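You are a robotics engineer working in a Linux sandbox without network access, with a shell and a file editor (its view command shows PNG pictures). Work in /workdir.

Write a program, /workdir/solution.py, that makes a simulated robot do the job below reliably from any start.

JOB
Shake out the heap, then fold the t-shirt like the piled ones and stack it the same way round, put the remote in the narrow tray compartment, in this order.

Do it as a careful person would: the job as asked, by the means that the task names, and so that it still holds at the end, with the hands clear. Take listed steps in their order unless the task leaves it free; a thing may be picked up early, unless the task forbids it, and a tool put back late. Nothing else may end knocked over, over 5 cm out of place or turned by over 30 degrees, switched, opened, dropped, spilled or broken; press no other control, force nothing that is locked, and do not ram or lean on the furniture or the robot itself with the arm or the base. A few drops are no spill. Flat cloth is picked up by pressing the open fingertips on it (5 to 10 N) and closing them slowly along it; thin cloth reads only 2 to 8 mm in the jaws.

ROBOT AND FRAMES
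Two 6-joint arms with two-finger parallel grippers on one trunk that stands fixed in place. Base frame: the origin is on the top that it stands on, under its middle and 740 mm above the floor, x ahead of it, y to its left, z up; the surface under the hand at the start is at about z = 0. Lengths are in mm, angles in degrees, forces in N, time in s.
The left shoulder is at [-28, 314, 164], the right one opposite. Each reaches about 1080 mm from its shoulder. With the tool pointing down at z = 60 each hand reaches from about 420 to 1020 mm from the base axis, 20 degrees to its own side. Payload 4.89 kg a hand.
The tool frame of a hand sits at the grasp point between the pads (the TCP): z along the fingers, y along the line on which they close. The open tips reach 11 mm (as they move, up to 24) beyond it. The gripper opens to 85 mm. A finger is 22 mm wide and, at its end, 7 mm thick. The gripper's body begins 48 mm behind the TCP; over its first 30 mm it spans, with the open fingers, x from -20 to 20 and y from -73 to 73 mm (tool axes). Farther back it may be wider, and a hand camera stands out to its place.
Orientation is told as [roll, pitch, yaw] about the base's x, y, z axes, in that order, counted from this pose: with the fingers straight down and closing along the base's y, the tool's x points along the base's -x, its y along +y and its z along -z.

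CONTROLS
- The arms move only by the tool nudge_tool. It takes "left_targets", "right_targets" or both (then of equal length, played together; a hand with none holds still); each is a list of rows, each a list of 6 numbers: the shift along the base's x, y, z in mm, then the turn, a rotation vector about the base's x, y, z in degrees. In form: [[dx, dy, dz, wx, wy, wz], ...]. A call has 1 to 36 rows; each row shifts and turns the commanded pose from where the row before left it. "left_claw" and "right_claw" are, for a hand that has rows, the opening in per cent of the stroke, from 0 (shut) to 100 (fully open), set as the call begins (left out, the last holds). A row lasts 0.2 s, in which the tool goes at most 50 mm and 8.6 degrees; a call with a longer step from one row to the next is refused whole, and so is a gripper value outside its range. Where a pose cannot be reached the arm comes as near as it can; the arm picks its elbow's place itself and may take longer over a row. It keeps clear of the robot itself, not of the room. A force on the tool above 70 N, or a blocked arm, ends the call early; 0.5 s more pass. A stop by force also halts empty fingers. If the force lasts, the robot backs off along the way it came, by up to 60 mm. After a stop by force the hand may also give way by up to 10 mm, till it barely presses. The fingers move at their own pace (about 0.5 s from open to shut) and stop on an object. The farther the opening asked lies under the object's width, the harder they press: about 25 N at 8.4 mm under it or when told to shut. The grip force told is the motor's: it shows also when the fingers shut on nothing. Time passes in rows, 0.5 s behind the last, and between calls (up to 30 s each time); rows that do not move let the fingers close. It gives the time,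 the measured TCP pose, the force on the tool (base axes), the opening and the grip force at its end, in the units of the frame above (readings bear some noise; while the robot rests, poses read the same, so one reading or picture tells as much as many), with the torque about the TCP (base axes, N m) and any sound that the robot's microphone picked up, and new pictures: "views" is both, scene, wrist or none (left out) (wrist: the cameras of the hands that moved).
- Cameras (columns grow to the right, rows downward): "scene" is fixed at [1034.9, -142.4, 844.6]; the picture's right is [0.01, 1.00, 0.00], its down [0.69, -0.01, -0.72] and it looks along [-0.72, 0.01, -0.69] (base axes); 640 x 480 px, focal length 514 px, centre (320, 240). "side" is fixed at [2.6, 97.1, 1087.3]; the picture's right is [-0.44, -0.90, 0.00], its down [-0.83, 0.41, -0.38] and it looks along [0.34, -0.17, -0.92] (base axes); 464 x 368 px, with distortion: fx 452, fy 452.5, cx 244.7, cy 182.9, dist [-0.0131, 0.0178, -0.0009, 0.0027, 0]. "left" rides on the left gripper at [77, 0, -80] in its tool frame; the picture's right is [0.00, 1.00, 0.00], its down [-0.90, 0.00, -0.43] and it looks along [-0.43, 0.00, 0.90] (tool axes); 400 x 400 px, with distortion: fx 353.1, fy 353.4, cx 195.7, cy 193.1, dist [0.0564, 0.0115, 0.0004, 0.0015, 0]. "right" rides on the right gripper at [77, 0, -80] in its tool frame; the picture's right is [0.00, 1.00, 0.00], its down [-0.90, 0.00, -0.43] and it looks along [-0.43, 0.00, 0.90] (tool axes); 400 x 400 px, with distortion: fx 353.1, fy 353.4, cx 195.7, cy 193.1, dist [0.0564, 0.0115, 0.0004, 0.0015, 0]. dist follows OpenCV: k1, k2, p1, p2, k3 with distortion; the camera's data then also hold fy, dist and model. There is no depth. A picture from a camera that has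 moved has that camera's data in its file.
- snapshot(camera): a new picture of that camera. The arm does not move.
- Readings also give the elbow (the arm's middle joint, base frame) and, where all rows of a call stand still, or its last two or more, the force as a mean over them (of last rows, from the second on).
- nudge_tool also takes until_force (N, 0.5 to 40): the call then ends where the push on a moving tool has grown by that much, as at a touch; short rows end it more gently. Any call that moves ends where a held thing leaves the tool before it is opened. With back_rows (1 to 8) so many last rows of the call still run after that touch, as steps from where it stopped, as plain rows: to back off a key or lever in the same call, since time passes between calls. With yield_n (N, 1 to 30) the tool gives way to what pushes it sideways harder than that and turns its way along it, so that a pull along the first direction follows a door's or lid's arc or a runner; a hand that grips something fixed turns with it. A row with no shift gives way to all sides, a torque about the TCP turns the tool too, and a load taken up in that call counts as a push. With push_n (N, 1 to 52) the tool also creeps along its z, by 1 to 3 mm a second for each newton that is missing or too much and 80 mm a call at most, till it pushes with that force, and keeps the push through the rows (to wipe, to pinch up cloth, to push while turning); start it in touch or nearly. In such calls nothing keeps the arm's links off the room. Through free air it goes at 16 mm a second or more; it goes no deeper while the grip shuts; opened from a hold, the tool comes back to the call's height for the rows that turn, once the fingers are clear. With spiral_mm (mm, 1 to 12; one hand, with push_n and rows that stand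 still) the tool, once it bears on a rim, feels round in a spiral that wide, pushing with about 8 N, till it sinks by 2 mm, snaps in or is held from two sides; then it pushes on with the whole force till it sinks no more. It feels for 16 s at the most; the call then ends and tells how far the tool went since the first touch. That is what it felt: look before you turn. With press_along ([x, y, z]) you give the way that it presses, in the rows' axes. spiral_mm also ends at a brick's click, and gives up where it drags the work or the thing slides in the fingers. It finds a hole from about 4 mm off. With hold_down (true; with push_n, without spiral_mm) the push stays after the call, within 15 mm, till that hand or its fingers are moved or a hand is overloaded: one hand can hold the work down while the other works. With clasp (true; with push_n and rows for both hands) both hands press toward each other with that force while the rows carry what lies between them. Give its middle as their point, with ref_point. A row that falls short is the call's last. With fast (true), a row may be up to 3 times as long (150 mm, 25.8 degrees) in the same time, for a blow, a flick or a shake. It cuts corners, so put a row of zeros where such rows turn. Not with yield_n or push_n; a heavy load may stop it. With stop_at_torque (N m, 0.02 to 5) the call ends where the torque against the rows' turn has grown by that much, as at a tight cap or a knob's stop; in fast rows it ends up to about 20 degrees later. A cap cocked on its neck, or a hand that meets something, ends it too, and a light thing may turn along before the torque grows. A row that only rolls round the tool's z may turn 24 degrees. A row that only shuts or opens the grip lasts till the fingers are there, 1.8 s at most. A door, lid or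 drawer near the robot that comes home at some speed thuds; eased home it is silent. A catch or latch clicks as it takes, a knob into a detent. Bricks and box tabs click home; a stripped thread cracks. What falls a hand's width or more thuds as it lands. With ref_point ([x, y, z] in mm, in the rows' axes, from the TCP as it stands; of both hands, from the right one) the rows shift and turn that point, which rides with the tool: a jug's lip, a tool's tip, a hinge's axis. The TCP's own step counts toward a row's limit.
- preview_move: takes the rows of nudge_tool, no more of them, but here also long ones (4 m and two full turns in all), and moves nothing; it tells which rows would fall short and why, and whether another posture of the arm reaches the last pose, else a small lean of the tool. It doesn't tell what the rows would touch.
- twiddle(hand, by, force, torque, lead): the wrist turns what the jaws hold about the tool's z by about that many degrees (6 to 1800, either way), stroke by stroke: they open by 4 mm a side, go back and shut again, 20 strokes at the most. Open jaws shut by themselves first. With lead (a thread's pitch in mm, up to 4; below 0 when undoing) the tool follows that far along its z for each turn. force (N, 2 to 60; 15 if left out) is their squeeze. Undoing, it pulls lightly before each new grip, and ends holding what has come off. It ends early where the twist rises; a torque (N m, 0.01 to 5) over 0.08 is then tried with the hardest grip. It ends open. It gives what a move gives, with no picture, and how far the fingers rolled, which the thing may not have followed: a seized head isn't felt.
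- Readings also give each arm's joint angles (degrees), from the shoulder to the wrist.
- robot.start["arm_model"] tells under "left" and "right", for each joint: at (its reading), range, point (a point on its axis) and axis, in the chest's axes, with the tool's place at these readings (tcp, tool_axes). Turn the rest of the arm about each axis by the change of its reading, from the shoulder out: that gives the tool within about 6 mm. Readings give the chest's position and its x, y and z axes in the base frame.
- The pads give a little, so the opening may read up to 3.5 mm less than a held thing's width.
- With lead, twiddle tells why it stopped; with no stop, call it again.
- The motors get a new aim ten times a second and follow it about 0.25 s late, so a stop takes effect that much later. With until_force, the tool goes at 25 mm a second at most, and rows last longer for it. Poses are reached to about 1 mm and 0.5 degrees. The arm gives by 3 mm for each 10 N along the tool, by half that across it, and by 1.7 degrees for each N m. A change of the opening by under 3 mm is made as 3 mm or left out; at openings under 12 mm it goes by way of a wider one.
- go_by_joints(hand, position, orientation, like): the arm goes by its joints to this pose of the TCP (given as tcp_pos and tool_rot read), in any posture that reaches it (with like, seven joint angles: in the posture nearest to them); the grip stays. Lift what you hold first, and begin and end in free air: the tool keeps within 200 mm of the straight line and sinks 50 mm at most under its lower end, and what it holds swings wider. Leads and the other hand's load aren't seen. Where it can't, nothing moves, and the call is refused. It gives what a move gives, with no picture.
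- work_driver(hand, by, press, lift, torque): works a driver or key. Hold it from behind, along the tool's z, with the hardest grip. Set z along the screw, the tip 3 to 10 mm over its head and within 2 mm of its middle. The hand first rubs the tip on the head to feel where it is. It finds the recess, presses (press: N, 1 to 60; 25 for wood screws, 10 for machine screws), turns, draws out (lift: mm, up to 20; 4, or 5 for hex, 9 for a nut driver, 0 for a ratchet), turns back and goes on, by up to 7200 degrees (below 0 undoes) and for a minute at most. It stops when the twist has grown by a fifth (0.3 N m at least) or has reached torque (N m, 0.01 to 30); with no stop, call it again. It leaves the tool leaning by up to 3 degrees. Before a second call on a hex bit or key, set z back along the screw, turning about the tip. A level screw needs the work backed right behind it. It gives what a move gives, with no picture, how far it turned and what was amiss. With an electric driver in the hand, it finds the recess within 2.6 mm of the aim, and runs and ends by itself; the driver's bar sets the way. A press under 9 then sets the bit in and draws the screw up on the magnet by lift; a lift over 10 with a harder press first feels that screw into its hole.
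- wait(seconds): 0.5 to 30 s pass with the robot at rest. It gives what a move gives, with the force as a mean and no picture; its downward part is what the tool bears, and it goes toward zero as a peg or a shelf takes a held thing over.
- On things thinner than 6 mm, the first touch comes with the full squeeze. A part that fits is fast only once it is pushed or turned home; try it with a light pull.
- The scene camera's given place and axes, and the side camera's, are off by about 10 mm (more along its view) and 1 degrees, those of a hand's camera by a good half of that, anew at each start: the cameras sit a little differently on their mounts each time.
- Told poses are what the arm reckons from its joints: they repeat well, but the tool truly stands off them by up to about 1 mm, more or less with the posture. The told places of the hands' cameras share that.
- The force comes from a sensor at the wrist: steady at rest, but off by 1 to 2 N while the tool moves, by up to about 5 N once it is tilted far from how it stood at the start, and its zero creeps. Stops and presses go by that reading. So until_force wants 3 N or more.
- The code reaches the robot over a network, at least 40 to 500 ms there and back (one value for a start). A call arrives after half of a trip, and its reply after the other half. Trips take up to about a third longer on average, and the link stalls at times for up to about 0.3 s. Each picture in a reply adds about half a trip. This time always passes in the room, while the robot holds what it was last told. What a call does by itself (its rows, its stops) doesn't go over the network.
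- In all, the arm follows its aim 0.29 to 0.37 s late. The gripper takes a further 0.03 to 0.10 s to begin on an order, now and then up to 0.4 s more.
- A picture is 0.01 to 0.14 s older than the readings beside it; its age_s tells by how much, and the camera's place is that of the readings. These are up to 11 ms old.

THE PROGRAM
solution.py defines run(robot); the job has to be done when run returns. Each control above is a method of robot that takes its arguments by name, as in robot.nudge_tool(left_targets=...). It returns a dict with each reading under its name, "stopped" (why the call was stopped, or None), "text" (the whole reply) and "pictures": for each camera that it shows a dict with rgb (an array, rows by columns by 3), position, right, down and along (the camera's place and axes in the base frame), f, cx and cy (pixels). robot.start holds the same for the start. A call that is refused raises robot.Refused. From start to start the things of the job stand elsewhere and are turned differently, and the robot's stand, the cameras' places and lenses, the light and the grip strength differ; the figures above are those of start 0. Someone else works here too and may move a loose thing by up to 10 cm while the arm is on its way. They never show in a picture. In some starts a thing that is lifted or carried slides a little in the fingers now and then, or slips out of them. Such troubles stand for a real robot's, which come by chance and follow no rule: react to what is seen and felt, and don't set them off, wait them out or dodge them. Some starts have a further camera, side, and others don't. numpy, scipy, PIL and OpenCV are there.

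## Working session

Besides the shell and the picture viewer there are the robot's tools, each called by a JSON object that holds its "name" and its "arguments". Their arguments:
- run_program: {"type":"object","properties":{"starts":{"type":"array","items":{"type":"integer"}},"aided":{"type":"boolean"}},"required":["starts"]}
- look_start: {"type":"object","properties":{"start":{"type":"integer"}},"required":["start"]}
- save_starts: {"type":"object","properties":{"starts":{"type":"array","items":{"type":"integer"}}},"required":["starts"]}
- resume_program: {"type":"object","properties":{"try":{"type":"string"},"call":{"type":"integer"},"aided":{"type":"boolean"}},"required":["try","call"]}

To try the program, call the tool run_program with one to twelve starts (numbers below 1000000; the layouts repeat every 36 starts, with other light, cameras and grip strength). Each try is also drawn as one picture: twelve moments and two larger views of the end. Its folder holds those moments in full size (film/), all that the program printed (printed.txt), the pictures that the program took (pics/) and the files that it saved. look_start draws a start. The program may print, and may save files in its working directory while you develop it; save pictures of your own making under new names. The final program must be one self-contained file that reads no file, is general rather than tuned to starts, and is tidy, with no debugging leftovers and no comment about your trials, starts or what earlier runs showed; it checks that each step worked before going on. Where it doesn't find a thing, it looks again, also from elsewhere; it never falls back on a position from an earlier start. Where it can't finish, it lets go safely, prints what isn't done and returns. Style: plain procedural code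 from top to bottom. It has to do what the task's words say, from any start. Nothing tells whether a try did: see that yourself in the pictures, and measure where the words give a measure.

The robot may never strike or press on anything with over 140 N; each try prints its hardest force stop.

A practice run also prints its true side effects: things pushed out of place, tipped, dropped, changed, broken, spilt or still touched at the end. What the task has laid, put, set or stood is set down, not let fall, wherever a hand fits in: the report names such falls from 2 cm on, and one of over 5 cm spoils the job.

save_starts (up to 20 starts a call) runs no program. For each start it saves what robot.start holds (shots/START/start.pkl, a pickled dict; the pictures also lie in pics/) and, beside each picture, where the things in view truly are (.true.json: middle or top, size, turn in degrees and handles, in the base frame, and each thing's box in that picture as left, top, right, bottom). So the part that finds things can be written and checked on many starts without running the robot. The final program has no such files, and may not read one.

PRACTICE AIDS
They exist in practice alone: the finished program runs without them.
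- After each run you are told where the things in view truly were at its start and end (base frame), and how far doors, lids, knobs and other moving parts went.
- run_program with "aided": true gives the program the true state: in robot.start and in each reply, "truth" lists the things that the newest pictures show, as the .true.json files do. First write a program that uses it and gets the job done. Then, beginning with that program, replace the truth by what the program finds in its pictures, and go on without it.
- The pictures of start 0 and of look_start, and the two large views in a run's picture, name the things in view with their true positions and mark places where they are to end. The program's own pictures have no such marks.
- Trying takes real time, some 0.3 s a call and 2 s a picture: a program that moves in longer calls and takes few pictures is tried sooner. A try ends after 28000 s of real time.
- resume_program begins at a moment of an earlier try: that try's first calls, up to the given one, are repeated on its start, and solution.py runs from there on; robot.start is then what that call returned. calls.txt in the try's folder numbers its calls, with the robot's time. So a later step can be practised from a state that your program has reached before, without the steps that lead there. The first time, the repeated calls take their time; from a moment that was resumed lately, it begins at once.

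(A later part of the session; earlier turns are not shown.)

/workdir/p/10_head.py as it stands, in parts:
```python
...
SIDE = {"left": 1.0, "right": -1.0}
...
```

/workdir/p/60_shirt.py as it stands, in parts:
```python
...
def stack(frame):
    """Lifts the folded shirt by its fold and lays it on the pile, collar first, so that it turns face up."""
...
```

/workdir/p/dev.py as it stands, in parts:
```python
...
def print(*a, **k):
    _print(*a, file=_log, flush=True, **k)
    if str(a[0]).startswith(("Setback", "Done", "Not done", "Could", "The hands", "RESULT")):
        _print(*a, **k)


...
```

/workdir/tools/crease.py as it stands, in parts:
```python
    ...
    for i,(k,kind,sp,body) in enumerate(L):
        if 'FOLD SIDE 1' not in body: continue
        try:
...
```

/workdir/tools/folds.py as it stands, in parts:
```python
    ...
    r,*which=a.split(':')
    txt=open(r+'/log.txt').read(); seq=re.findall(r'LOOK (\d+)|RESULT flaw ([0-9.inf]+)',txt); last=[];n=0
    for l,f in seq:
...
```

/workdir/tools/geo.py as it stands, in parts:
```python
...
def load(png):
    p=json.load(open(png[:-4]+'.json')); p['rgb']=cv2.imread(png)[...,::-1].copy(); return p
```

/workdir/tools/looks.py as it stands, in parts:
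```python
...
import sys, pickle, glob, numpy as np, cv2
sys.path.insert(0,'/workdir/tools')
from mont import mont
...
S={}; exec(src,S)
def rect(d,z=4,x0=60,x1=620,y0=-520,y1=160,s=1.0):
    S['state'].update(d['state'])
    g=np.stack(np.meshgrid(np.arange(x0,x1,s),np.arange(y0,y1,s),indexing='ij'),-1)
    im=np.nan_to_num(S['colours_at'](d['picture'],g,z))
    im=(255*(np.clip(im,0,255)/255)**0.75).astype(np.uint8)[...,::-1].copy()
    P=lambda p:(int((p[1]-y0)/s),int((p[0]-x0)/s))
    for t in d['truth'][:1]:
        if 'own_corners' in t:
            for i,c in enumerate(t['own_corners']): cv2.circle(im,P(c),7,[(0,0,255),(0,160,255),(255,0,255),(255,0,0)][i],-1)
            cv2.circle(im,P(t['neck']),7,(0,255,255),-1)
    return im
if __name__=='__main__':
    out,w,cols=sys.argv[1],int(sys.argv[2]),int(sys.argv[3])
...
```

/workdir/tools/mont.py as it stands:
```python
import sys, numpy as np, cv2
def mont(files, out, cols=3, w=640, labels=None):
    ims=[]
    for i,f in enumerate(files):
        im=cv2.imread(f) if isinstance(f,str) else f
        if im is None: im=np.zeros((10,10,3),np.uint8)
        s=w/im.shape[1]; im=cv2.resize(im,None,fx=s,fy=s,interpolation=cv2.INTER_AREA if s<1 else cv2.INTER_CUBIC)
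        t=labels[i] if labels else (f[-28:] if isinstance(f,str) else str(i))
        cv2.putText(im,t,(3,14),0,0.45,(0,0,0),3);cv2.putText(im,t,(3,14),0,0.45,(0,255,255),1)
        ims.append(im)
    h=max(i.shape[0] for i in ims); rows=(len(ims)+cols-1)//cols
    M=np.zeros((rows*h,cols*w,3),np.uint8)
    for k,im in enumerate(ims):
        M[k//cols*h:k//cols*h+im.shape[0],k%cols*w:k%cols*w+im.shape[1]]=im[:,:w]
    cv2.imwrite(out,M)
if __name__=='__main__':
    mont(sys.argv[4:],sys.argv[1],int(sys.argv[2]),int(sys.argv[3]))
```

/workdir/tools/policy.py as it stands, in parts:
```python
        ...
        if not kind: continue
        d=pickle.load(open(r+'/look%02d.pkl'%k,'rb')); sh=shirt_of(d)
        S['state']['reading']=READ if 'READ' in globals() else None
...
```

```bash
cd /workdir; cat > tools/collars.py <<'E'
# collars.py out runs... : for every folding, the collar found in the 4 looks (flat, one side, strip, bundle)
import sys,re,pickle,numpy as np,cv2; sys.path.insert(0,'/workdir/tools')
from looks import S
from mont import mont
def foldings(r):
    txt=open(r+'/log.txt').read(); k=0; out=[]; cur=None
    for line in txt.split('\n'):
        m=re.match(r'  LOOK (\d+)',line)
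        if m: k=int(m.group(1))
        m=re.match(r'\s+(SEAMS|CREASES|BUNDLE) \[(.*?)\]',line)
        if m:
            f=np.array(m.group(2).split(),float)
            if m.group(1)=='SEAMS': last=(k,f)
            elif cur is not None: cur.append((k,f))
        if 'FOLD SIDE 1' in line: cur=[last]; out.append(cur)
    return out
if __name__=='__main__':
  ims=[];lab=[]
  for r in sys.argv[2:]:
    for cur in foldings(r):
        c0=S['placed']((420,0),cur[0][1])
        for j in range(4):
            if j>=len(cur): ims.append(np.zeros((10,10,3),np.uint8)); lab.append(''); continue
            k,f=cur[j]; d=pickle.load(open(r+'/look%02d.pkl'%k,'rb')); S['state'].update(d['state'])
            x0,y0,s=470,c0[1]-140,0.6
            g=np.stack(np.meshgrid(np.arange(x0,610,s),np.arange(y0,y0+280,s),indexing='ij'),-1)
            im=np.nan_to_num(S['colours_at'](d['picture'],g,[4,4,10,12][j])); im=(255*(np.clip(im,0,255)/255)**0.7).astype(np.uint8)[...,::-1].copy()
            for p in S['placed'](S['COLLAR']+(420,0),f): cv2.circle(im,(int((p[1]-y0)/s),int((p[0]-x0)/s)),2,(0,0,255),-1)
            for t in d['truth'][:1]: cv2.circle(im,(int((t['neck'][1]-y0)/s),int((t['neck'][0]-x0)/s)),4,(0,255,255),-1)
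            ims.append(im); lab.append(r[5:].replace('_start','s')+' L%d dy %d'%(k,S['placed']((420,0),f)[1]-c0[1]))
  mont(ims,sys.argv[1],4,466,lab)
E
python3 tools/collars.py /tmp/c.png runs/025_start{79,82,73,96,99}
```

```text
(no output)
```

View /tmp/c.png

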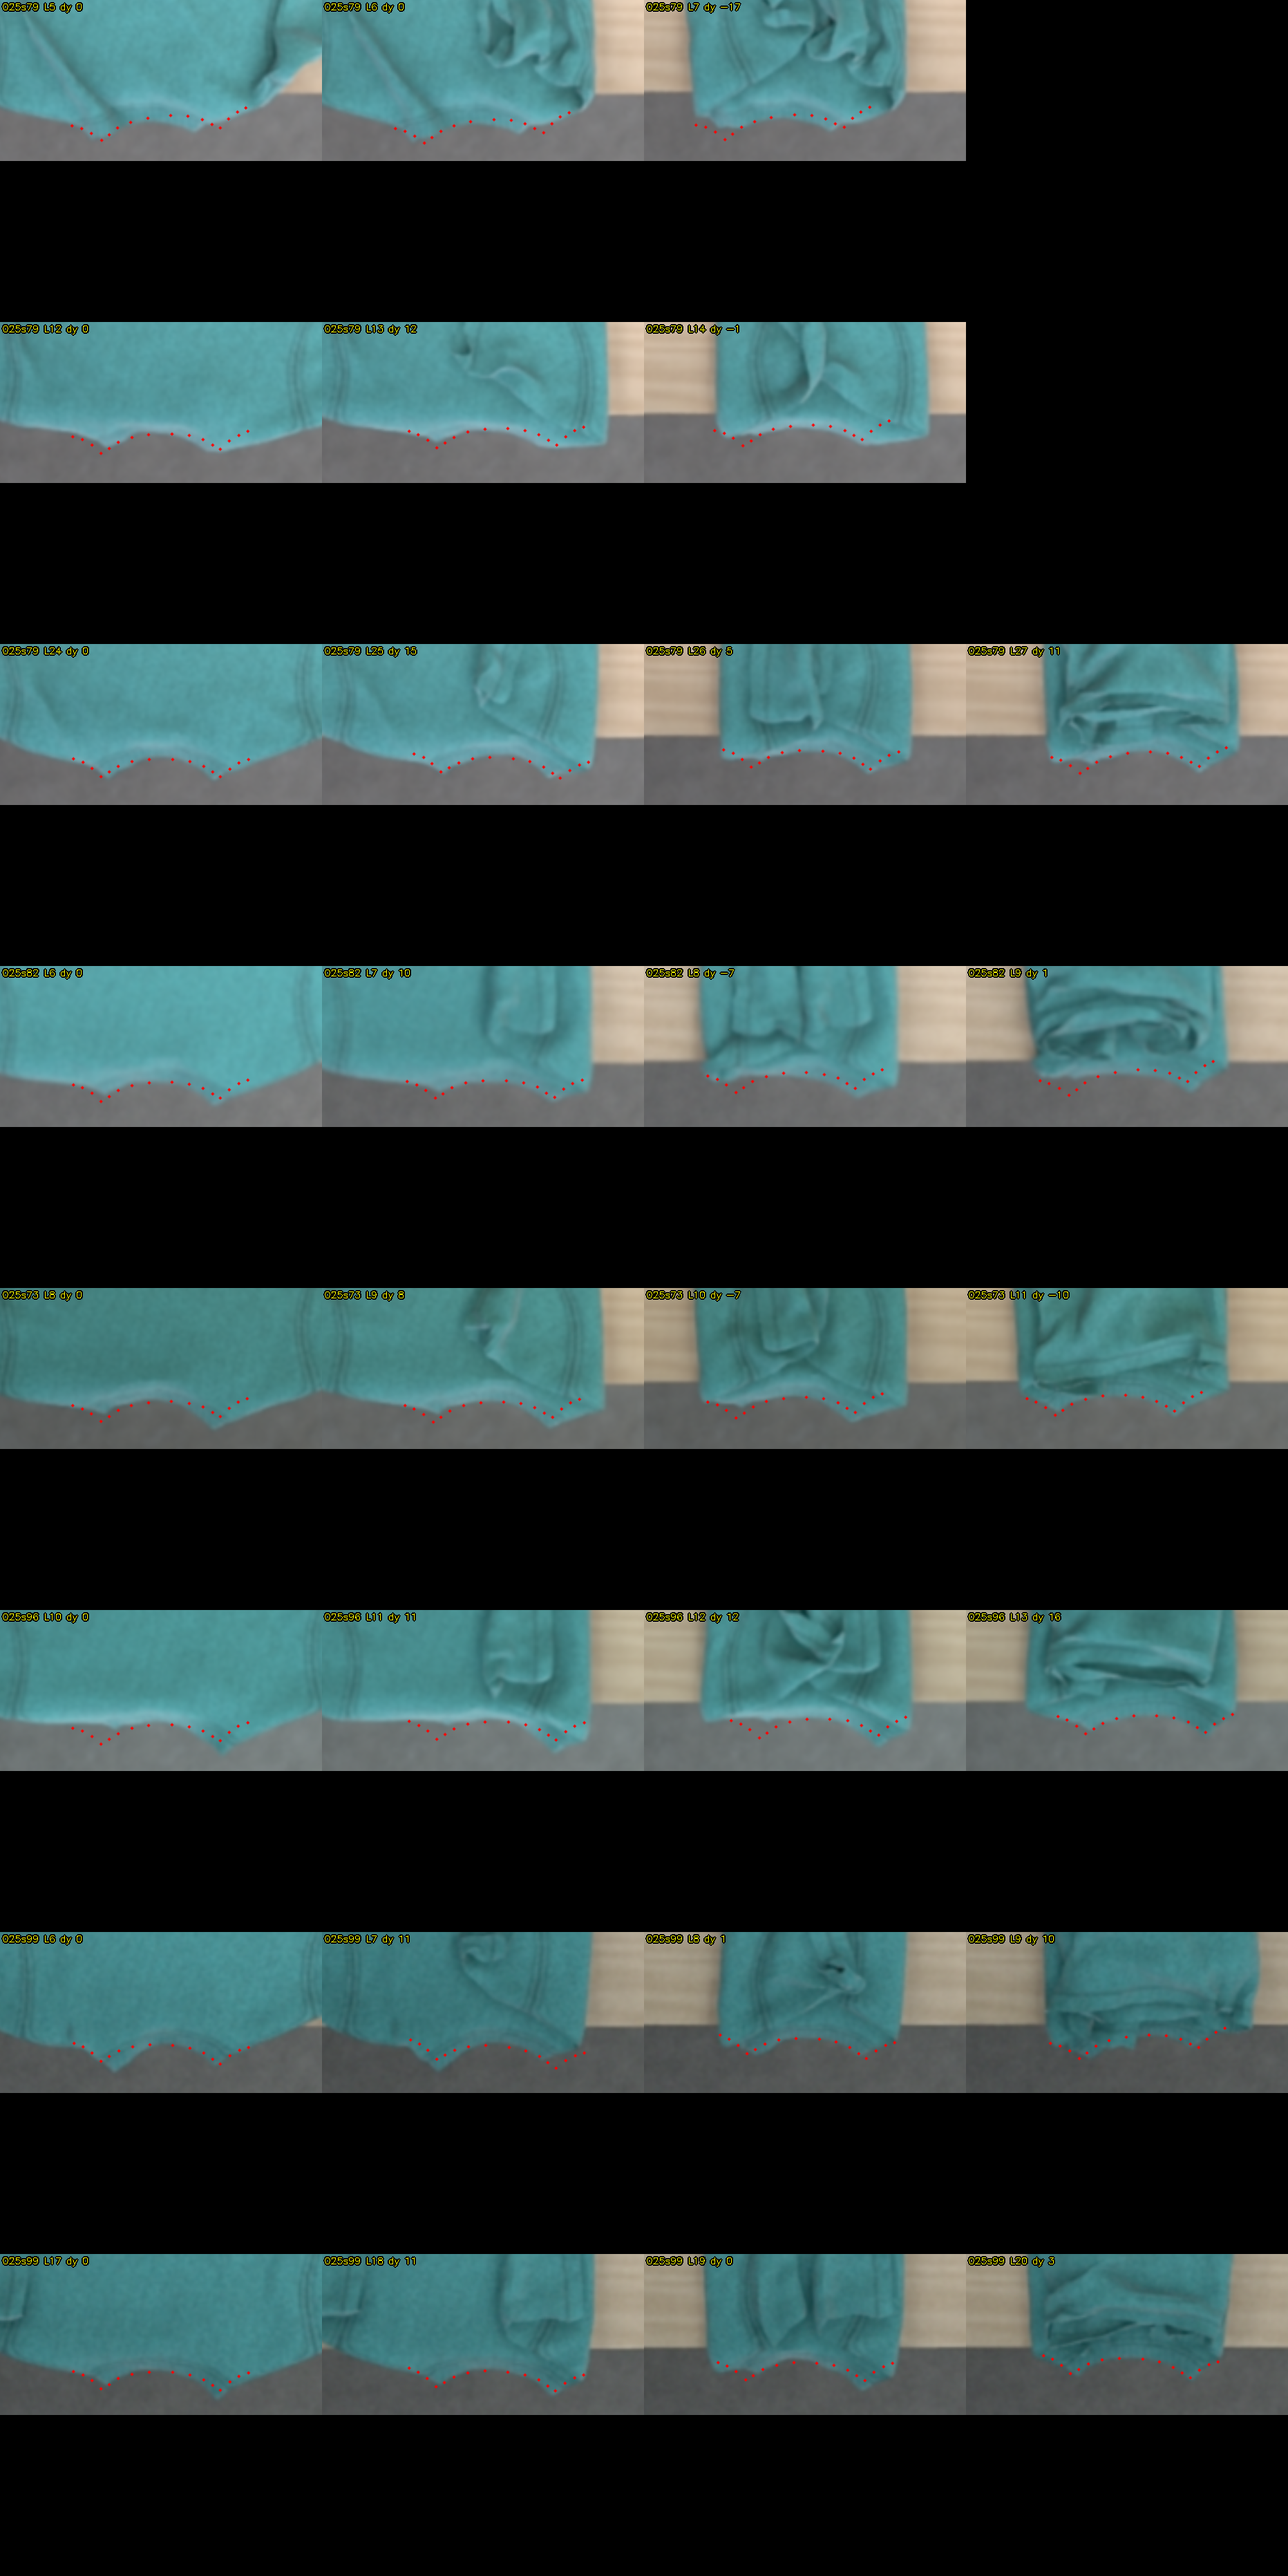

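```bash
cd /workdir; cat > tools/creases.py <<'E'
import sys,re,numpy as np
rows=[]
for r in sys.argv[1:]:
    txt=open(r+'/log.txt').read()
    parts=txt.split('FOLD SIDE 1')
    for a,b in zip(parts[:-1],parts[1:]):
        s=re.findall(r'SEAMS \[(.*?)\] misfit (\S+) hem (\[\[.*?\]\]) sleeves (\[.*?\])',a)[-1]
        b=b.split('HOLD')[0]
        c=re.findall(r'CREASES \[(.*?)\] (\[\[.*?\]\]) end (\S+)',b)
        bu=re.findall(r'BUNDLE \[(.*?)\] size (\[.*?\]) (\[\[.*?\]\])',b)
        res=re.findall(r'RESULT flaw (\S+) c=\d+ over (\[.*?\]) print (\d+) of (\d+) at (\[.*?\])',b)
        print(r[5:].replace('_start','s').ljust(8),'mis',s[1].rjust(4),'hem',s[2].ljust(24),'slv',s[3],'|',' '.join(x[1].replace(' ','') for x in c).ljust(36),'|',' '.join(x[1].replace(' ','')+x[2].replace(' ','') for x in bu).ljust(30),'|',' '.join('%s %s %s %.2f'%(x[0],x[1].replace(' ',''),x[4].replace(' ',''),int(x[2])/int(x[3])) for x in res))
E
python3 tools/creases.py runs/025_start* ; echo; python3 tools/creases.py runs/023_start*
```

```text
025s103  mis 10.6 hem [[14, 133], [9, -145]]   slv [188, 234] | [[71,80]] [[66,81],[85,99]]          | [231,181][[79,81],[95,98]]     | 0.74 [10,3,15,4] [5,2] 0.98
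025s104  mis  8.2 hem [[10, 140], [-2, -139]]  slv [180, 207] | [[75,85]] [[79,88],[85,95]]          | [229,190][[80,83],[99,101]]    | 0.67 [8,2,8,9] [15,-7] 0.98
025s105  mis  8.7 hem [[18, 150], [1, -139]]   slv [171, 199] | [[83,93]] [[80,85],[83,89]]          | [223,177][[89,89],[86,85]]     | 0.71 [14,4,4,10] [12,1] 1.00
025s72   mis  8.3 hem [[4, 150], [-5, -143]]   slv [206, 229] | [[71,81]] [[70,79],[93,101]]         | [224,183][[74,78],[99,103]]    | 0.80 [-2,-2,11,16] [19,0] 1.02
025s73   mis 12.3 hem [[11, 142], [4, -144]]   slv [205, 210] | [[88,98]] [[96,99],[79,82]]          | [232,184][[99,98],[83,82]]     | 0.99 [6,1,20,16] [25,-5] 1.06
025s74   mis  7.9 hem [[14, 140], [6, -140]]   slv [216, 246] | [[98,108]] [[101,112],[71,81]]       | [229,196][[107,112],[76,81]]   | 0.99 [7,7,10,15] [22,-7] 0.98
025s75   mis 10.9 hem [[7, 139], [4, -146]]    slv [221, 209] | [[88,98]] [[90,99],[83,93]]          | [228,193][[92,96],[92,96]]     | 0.82 [6,11,10,16] [13,-1] 1.05
025s77   mis 12.1 hem [[14, 143], [8, -146]]   slv [206, 195] | [[91,101]] [[99,106],[70,78]]        | [228,188][[101,100],[83,81]]   | 0.76 [8,11,13,15] [18,-5] 1.04
025s79   mis 10.9 hem [[21, 141], [-8, -123]]  slv [199, 215] | [[94,104]] [[110,114],[70,75]]       |                                | 
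025s79   mis 11.4 hem [[17, 135], [8, -136]]   slv [239, 188] | [[88,98]] [[101,112],[60,71]]        |                                | 
025s79   mis  4.9 hem [[5, 147], [0, -142]]    slv [218, 192] | [[71,81]] [[77,85],[72,81]]          | [228,168][[85,88],[75,78]]     | 1.21 [12,-2,12,19] [11,0] 1.06
025s82   mis  9.1 hem [[12, 140], [9, -145]]   slv [198, 193] | [[75,85]] [[86,90],[76,80]]          | [230,173][[92,90],[80,77]]     | 1.02 [0,-4,20,3] [28,8] 0.93
025s96   mis 12.2 hem [[7, 140], [3, -143]]    slv [205, 236] | [[71,81]] [[67,83],[83,99]]          | [231,184][[73,78],[97,101]]    | 0.95 [3,-2,17,18] [15,5] 1.01
025s99   mis  7.8 hem [[1, 109], [8, -145]]    slv [204, 232] | [[66,76]] [[79,83],[74,77]]          | [217,189][[101,111],[67,77]]   | 1.27 [11,2,3,13] [14,-6] 1.01
025s99   mis 15.2 hem [[1, 129], [3, -119]]    slv [186, 186] | [[72,82]] [[84,85],[86,87]]          | [225,187][[90,81],[97,89]]     | 0.41 [6,7,8,1] [15,-12] 0.99

023s37   mis 10.7 hem [[22, 130], [25, -136]]  slv [193, 178] | [[89,99]] [[94,99],[83,88]]          | [211,190][[89,94],[91,98]]     | 1.33 [10,25,-1,18] [25,-6] 1.14
023s37   mis  7.6 hem [[30, 136], [29, -132]]  slv [201, 198] | [[73,83]] [[68,85],[78,95]]          | [225,181][[78,82],[95,98]]     | 0.84 [6,-1,8,17] [15,3] 1.10
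023s40   mis  6.2 hem [[4, 134], [2, -121]]    slv [204, 243] | [[78,88]] [[81,88],[78,85]]          | [227,173][[83,86],[83,87]]     | 0.73 [-4,1,13,3] [28,-9] 0.96
023s43   mis  4.6 hem [[37, 138], [31, -144]]  slv [251, 230] | [[81,91]] [[84,93],[87,96]]          | [225,189][[87,91],[93,97]]     | 1.44 [9,0,6,29] [22,0] 1.04
023s43   mis  4.5 hem [[10, 145], [-1, -139]]  slv [192, 208] | [[71,81]] [[75,86],[81,91]]          | [231,183][[84,80],[96,93]]     | 0.58 [1,6,12,9] [14,-2] 1.02
023s46   mis  7.1 hem [[10, 152], [-8, -128]]  slv [204, 205] | [[97,107]] [[98,105],[84,91]]        | [225,197][[109,110],[84,86]]   | 1.20 [8,17,11,14] [13,-3] 1.01
023s46   mis  8.7 hem [[35, 134], [31, -142]]  slv [208, 203] | [[91,101]] [[90,101],[80,91]]        | [223,192][[100,102],[86,88]]   | 1.19 [7,19,11,24] [27,-6] 0.92
023s49   mis 13.0 hem [[38, 145], [41, -134]]  slv [192, 199] | [[84,94]]                            |                                | 
023s49   mis  3.2 hem [[21, 141], [41, -145]]  slv [249, 203] | [[89,99]] [[89,97],[69,77]]          | [220,174][[92,93],[79,79]]     | 0.83 [-7,4,7,14] [21,-7] 1.00
023s52   mis  7.9 hem [[7, 150], [-7, -139]]   slv [197, 243] | [[70,80]] [[73,81],[83,91]]          | [227,175][[81,82],[89,90]]     | 0.82 [-3,-1,16,11] [26,-5] 0.97
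023s60   mis  4.4 hem [[41, 150], [38, -141]]  slv [179, 201] | [[78,88]] [[89,94],[78,83]]          | [226,184][[96,92],[88,84]]     | 0.98 [7,18,10,16] [26,-7] 1.00
023s61   mis 13.2 hem [[31, 141], [11, -139]]  slv [192, 210] | [[87,97]] [[98,107],[76,85]]         | [224,197][[64,69],[114,127]]   | 1.72 [-9,15,21,15] [51,0] 1.00
023s61   mis 11.7 hem [[7, 140], [6, -136]]    slv [209, 199] | [[85,95]] [[92,99],[80,87]]          | [237,189][[100,102],[83,85]]   | 0.77 [11,12,15,12] [11,-2] 1.01
023s63   mis  3.8 hem [[-6, 142], [12, -133]]  slv [182, 214] | [[86,96]] [[95,98],[67,70]]          | [221,176][[91,90],[80,78]]     | 1.47 [-6,17,17,0] [35,-7] 1.07
023s67   mis  8.7 hem [[21, 130], [28, -140]]  slv [186, 193] | [[77,87]] [[75,86],[84,95]]          | [218,179][[78,82],[92,97]]     | 1.15 [1,0,10,18] [31,-3] 0.98
023s67   mis 14.7 hem [[39, 119], [29, -134]]  slv [171, 210] | [[87,97]] [[88,100],[84,96]]         |                                | 
023s67   mis  5.7 hem [[0, 143], [1, -142]]    slv [198, 207] | [[69,79]] [[73,78],[82,87]]          | [213,168][[81,81],[82,83]]     | 0.69 [-4,-5,9,9] [22,4] 0.93
023s68   mis 12.4 hem [[31, 128], [22, -133]]  slv [188, 210] | [[81,91]] [[77,90],[86,99]]          | [218,188][[81,88],[97,102]]    | 1.13 [-2,16,12,3] [37,-4] 0.96
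023s69   mis 15.1 hem [[-3, 123], [10, -145]]  slv [203, 181] | [[76,86]] [[88,94],[68,74]]          | [223,176][[88,88],[83,83]]     | 0.70 [2,-2,14,2] [11,-12] 1.05
```

```bash
cd /workdir; ls runs/025_start96 runs/025_start96/film; python3 - <<'E'
import cv2
print(cv2.imread('/workdir/runs/025_start96/film.png').shape)
E
```

```text
runs/025_start96:
calls.txt
film
film.png
log.txt
look01.pkl
look02.pkl
look03.pkl
look04.pkl
look05.pkl
look06.pkl
look07.pkl
look08.pkl
look09.pkl
look10.pkl
look11.pkl
look12.pkl
look13.pkl
pics
printed.txt
solution.py
stack01.pkl
tray01.pkl
tray02.pkl
tray03.pkl
tray04.pkl

runs/025_start96/film:
00_0s.png
01_31s.png
02_54s.png
03_81s.png
04_109s.png
05_139s.png
06_181s.png
07_232s.png
08_296s.png
09_374s.png
10_471s.png
11_578s.png
(1000, 1280, 3)
```

View /workdir/runs/025_start96/film.png

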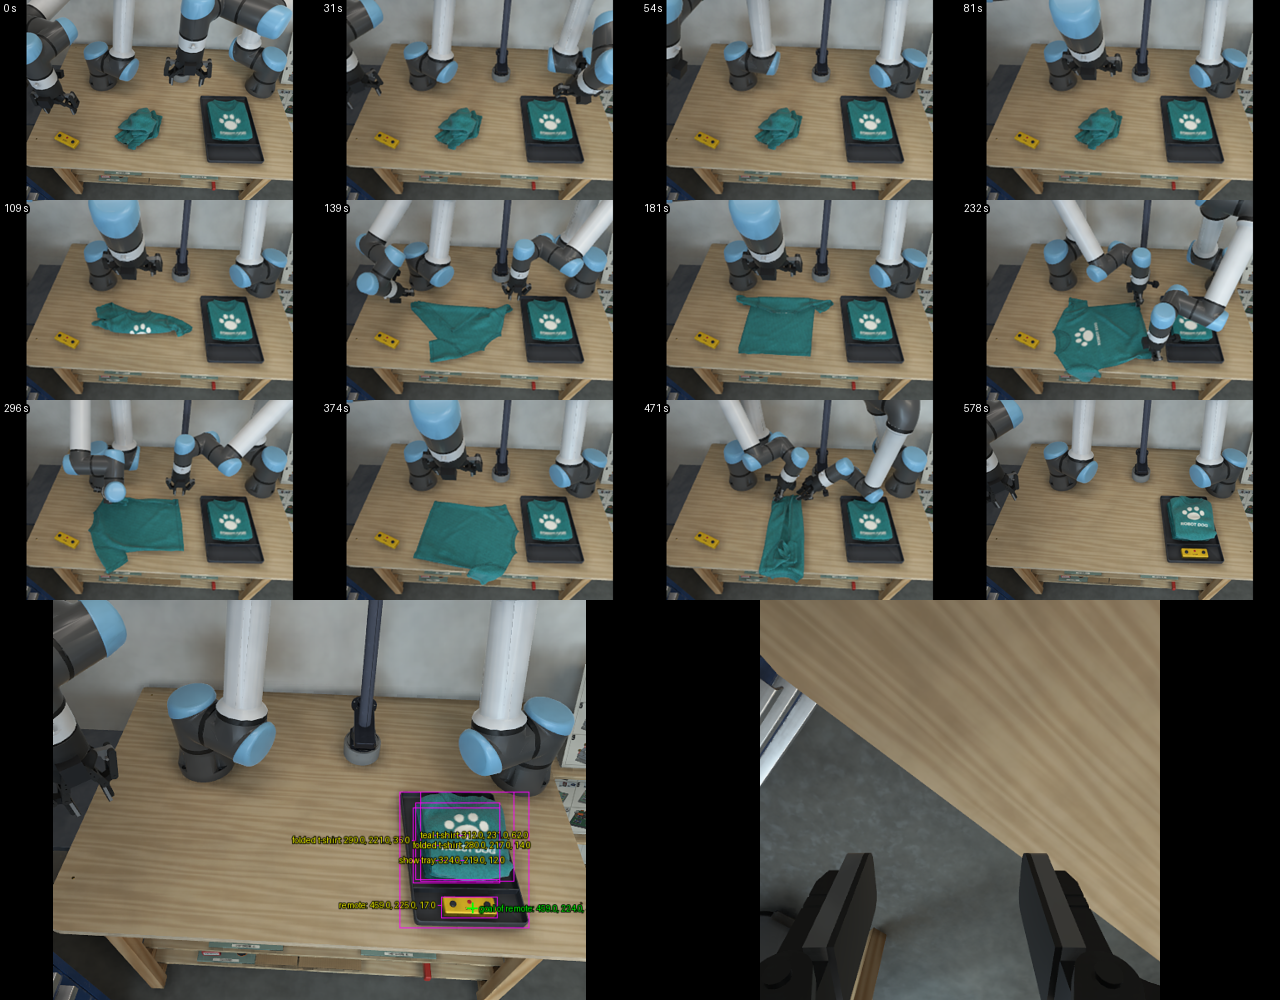

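```bash
cd /workdir; ls runs | tr '\n' ' '; ls runs/*/stack*.pkl | wc -l; cat > tools/printfit.py <<'E'
import sys,glob,pickle,re,numpy as np,cv2; sys.path.insert(0,'/workdir/tools')
from looks import S
from scipy.spatial import cKDTree
from scipy.optimize import least_squares
def fit(ref,pr):
    tr,tp=cKDTree(ref),cKDTree(pr); best=None
    c=ref.mean(0)
    for th in np.arange(-14,15,1.):
        for du in (-3,0,3):
          for dv in (-3,0,3):
            f=np.r_[pr.mean(0)+(du,dv),th]
            a=tp.query(S['placed'](ref[::2]-c,f))[0]; b=tr.query(S['local'](pr[::2],f)+c)[0]
            m=np.sqrt((np.mean(a**2)+np.mean(b**2))/2)
            if best is None or m<best[0]: best=m,f
    return best[0],best[1],c
if __name__=='__main__':
  for f in sys.argv[1:]:
    d=pickle.load(open(f,'rb')); S['state'].update(d['state'])
    if 'print' not in d['state']: continue
    cells,pr=S['stack_in'](d['picture']); ref=d['state']['print']
    m,fr,c=fit(ref,pr)
    neck=S['placed'](np.array([-108,0.])-c,fr)
    t=[x for x in d['truth'] if 'teal' in x['name']]
    tn=np.round(S['local'](np.array(t[0]['neck'][:2]),d['state']['pile'])) if t else ''
    size=d['state']['pile size']
    print(f[5:].replace('_start','s').replace('/stack0',' ').replace('.pkl','').ljust(10),'size',np.round(size),'ref',np.round(c),'shift',np.round(fr[:2]-c),'turn %3d misfit %.2f'%(fr[2],m),'neck',np.round(neck),tn,'over',np.round(np.r_[-cells.min(0),cells.max(0)]-np.tile(size,2)/2))
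E
python3 tools/printfit.py runs/020*/stack*.pkl runs/023*/stack*.pkl runs/025*/stack*.pkl
```

```text
003_start0 004_start0 004_start1 004_start3 004_start4 005_start0 006_start0 007_start0 008_start0 009_start0 010_start0 011_start0 012_start0 013_start0 013_start1 013_start10 013_start11 013_start2 013_start3 013_start4 013_start5 013_start6 013_start7 013_start8 013_start9 014_start7 015_start2 016_start12 016_start13 016_start14 016_start15 016_start16 016_start17 016_start18 016_start19 016_start20 016_start21 016_start22 016_start23 017_start14 018_start14 019_start14 020_start24 020_start25 020_start26 020_start27 020_start28 020_start29 020_start30 020_start31 020_start32 020_start33 020_start34 020_start35 021_start24 022_start24 023_start37 023_start40 023_start43 023_start46 023_start49 023_start52 023_start60 023_start61 023_start63 023_start67 023_start68 023_start69 024_start52 025_start103 025_start104 025_start105 025_start72 025_start73 025_start74 025_start75 025_start77 025_start79 025_start82 025_start96 025_start99 41
020s24 1   size [226. 186.] ref [40. -2.] shift [-30.  -4.] turn  -5 misfit 1.34 neck [-137.    9.] [-108.   10.] over [ 3. -2. 14. 12.]
020s25 1   size [226. 187.] ref [40. -2.] shift [-26.  -7.] turn  -2 misfit 1.46 neck [-134.   -2.] [-112.    5.] over [11. -0. 15.  6.]
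020s26 1   size [226. 187.] ref [40. -2.] shift [-12. -10.] turn   4 misfit 1.31 neck [-119.  -20.] [-100.  -11.] over [ 5. 13. 12.  6.]
020s27 1   size [225. 186.] ref [41. -2.] shift [-30.   6.] turn  -3 misfit 1.21 neck [-137.   14.] [-110.    5.] over [11.  2. 13. 27.]
020s28 1   size [225. 187.] ref [40. -1.] shift [-20. -11.] turn   5 misfit 1.30 neck [-128.  -24.] [-112.  -22.] over [12. 14. 12. 20.]
020s29 1   size [224. 184.] ref [39. -2.] shift [-17.  -6.] turn  -4 misfit 1.33 neck [-124.    4.] [-100.    6.] over [-1. -0. 16. 15.]
020s30 1   size [227. 186.] ref [40. -4.] shift [-35.   7.] turn   0 misfit 1.29 neck [-143.    7.] [-126.   -6.] over [14.  5. 10. 14.]
020s33 1   size [222. 184.] ref [40. -2.] shift [-12.  -4.] turn   0 misfit 1.18 neck [-120.   -4.] [-107.   -1.] over [12. 18.  8.  6.]
020s34 1   size [226. 186.] ref [40. -2.] shift [-17.  -7.] turn   1 misfit 1.18 neck [-125.   -9.] [-103.   -7.] over [ 9. 16.  6. 17.]
020s35 1   size [226. 187.] ref [40. -1.] shift [-29.  -2.] turn  -4 misfit 1.14 neck [-137.    8.] [-84.   3.] over [13. 13. 11.  7.]
023s37 1   size [227. 187.] ref [39. -1.] shift [-10.  -5.] turn   0 misfit 1.55 neck [-118.   -5.]  over [10. 25. -1. 18.]
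023s37 2   size [228. 187.] ref [39. -2.] shift [-21.   5.] turn  -6 misfit 1.50 neck [-128.   20.]  over [ 6. -1.  8. 17.]
023s40 1   size [225. 186.] ref [40. -2.] shift [-13.  -7.] turn   0 misfit 1.18 neck [-121.   -7.]  over [-4.  1. 13.  3.]
023s43 1   size [228. 186.] ref [40. -4.] shift [-18.   4.] turn  -3 misfit 1.38 neck [-126.   12.]  over [ 9.  0.  6. 29.]
023s43 2   size [228. 186.] ref [40. -4.] shift [-23.   2.] turn   0 misfit 1.16 neck [-131.    2.]  over [ 1.  6. 12.  9.]
023s46 1   size [225. 186.] ref [40. -1.] shift [-24.  -1.] turn   0 misfit 1.19 neck [-132.   -1.]  over [ 8. 17. 11. 14.]
023s46 2   size [226. 185.] ref [40. -4.] shift [-13.  -2.] turn   3 misfit 1.30 neck [-121.  -10.]  over [ 7. 19. 11. 24.]
023s49 1   size [225. 186.] ref [40. -2.] shift [-16.  -2.] turn   0 misfit 1.24 neck [-124.   -2.]  over [-7.  4.  7. 14.]
023s52 1   size [225. 186.] ref [40. -2.] shift [-14.  -4.] turn  -3 misfit 1.23 neck [-121.    4.]  over [-3. -1. 16. 11.]
023s60 1   size [226. 186.] ref [40. -2.] shift [-14.  -5.] turn   3 misfit 1.43 neck [-122.  -13.]  over [ 7. 18. 10. 16.]
023s61 1   size [226. 187.] ref [40. -1.] shift [11.  1.] turn   2 misfit 1.18 neck [-97.  -4.]  over [-9. 15. 21. 15.]
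023s61 2   size [228. 187.] ref [40. -2.] shift [-26.  -1.] turn   0 misfit 1.03 neck [-134.   -1.]  over [11. 12. 15. 12.]
023s63 1   size [227. 186.] ref [39. -2.] shift [-4. -4.] turn   5 misfit 1.39 neck [-112.  -17.]  over [-6. 17. 17.  0.]
023s67 1   size [223. 185.] ref [40. -1.] shift [-6. -2.] turn  -8 misfit 1.42 neck [-113.   18.]  over [ 1. -0. 10. 18.]
023s67 2   size [224. 184.] ref [41. -2.] shift [-16.   6.] turn  -6 misfit 1.23 neck [-123.   21.]  over [-4. -5.  9.  9.]
023s68 1   size [223. 185.] ref [40. -1.] shift [-3. -3.] turn  -4 misfit 1.34 neck [-111.    7.]  over [-2. 16. 12.  3.]
023s69 1   size [224. 184.] ref [40. -1.] shift [-28. -11.] turn  -4 misfit 1.45 neck [-136.   -0.]  over [ 2. -2. 14.  2.]
025s103 1  size [225. 186.] ref [40. -1.] shift [-32.   3.] turn  -2 misfit 1.33 neck [-140.    8.]  over [10.  3. 15.  4.]
025s104 1  size [226. 186.] ref [41. -1.] shift [-23.  -6.] turn  -2 misfit 1.38 neck [-131.   -1.]  over [8. 2. 8. 9.]
025s105 1  size [224. 186.] ref [41. -2.] shift [-26.   0.] turn   0 misfit 1.26 neck [-134.    0.]  over [14.  4.  4. 10.]
025s72 1   size [225. 184.] ref [41. -3.] shift [-18.   3.] turn  -6 misfit 1.35 neck [-125.   18.]  over [-2. -2. 11. 16.]
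025s73 1   size [226. 187.] ref [38. -3.] shift [-13.  -3.] turn   0 misfit 1.28 neck [-121.   -3.]  over [ 6.  1. 20. 16.]
025s74 1   size [225. 185.] ref [41. -1.] shift [-15.  -5.] turn   0 misfit 1.17 neck [-123.   -5.]  over [ 7.  7. 10. 15.]
025s75 1   size [226. 185.] ref [40. -2.] shift [-25.   1.] turn  -2 misfit 1.35 neck [-133.    6.]  over [ 6. 11. 10. 16.]
025s77 1   size [227. 186.] ref [40. -0.] shift [-22.  -5.] turn   0 misfit 1.03 neck [-130.   -5.]  over [ 8. 11. 13. 15.]
025s79 1   size [225. 185.] ref [39. -3.] shift [-28.   3.] turn  -3 misfit 1.42 neck [-136.   11.]  over [12. -2. 12. 19.]
025s82 1   size [224. 186.] ref [40. -1.] shift [-13.   9.] turn  -1 misfit 1.30 neck [-121.   12.]  over [ 0. -4. 20.  3.]
025s96 1   size [226. 186.] ref [39. -3.] shift [-25.   8.] turn  -7 misfit 1.40 neck [-132.   26.]  over [ 3. -2. 17. 18.]
025s99 1   size [225. 186.] ref [40. -2.] shift [-26.  -4.] turn  -5 misfit 1.33 neck [-133.    9.]  over [11.  2.  3. 13.]
025s99 2   size [226. 185.] ref [40. -3.] shift [-23.  -8.] turn  -4 misfit 1.12 neck [-130.    2.]  over [6. 7. 8. 1.]
```

```bash
cd /workdir; cat > tools/wrinkle.py <<'E'
import sys,glob,pickle,re,numpy as np,cv2; sys.path.insert(0,'/workdir/tools')
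from looks import S
from mont import mont
def smooth(a,w,s): return cv2.GaussianBlur(a*w,(0,0),s)/np.maximum(cv2.GaussianBlur(w,(0,0),s),1e-3)
def measure(d):
    S['state'].update(d['state']); p=d['state']['pile']
    col=S['colours_at'](d['picture'],S['GRID'],58)
    for patch,white,whole in S['cloth_patches'](d['picture'],58):
        if whole and S['beyond_box'](S['GRID'][patch],p,d['state']['pile size']).min()<-50: break
    uv=S['local'](S['GRID'],p); c=uv[white].mean(0)
    m=(cv2.erode(patch.astype(np.uint8),np.ones((11,11)))>0)&(cv2.dilate(white.astype(np.uint8),np.ones((7,7)))==0)
    m&=np.hypot(uv[...,0]-c[0]+135,uv[...,1]-c[1])>72
    g=np.log(np.nan_to_num(col[...,1])+5).astype(np.float32); w=m.astype(np.float32)
    r=(smooth(g,w,1.5)-smooth(g,w,6))
    return np.sqrt(np.mean(r[m]**2))*100,r*m
out=[]
for f in sys.argv[2:]:
    d=pickle.load(open(f,'rb')); v,r=measure(d); p=d['state']['pile']
    g=np.stack(np.meshgrid(np.arange(-140,140,1.),np.arange(-125,125,1.),indexing='ij'),-1)
    im=np.nan_to_num(S['colours_at'](d['picture'],S['placed'](g,p),58)); im=np.clip(im*150/np.median(im[60:220,50:200,1]),0,255).astype(np.uint8)[...,::-1].copy()
    cv2.rectangle(im,(125-94,140-114),(125+94,140+114),(0,0,255),1)
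    out.append((v,im,f[5:].replace('_start','s').replace('/stack0',' ').replace('.pkl','')+' %.2f'%v))
out.sort(key=lambda o:o[0])
mont([o[1] for o in out],sys.argv[1],9,220,[o[2] for o in out])
E
python3 tools/wrinkle.py /tmp/w.png runs/*/stack*.pkl
```

```text
(no output)
```

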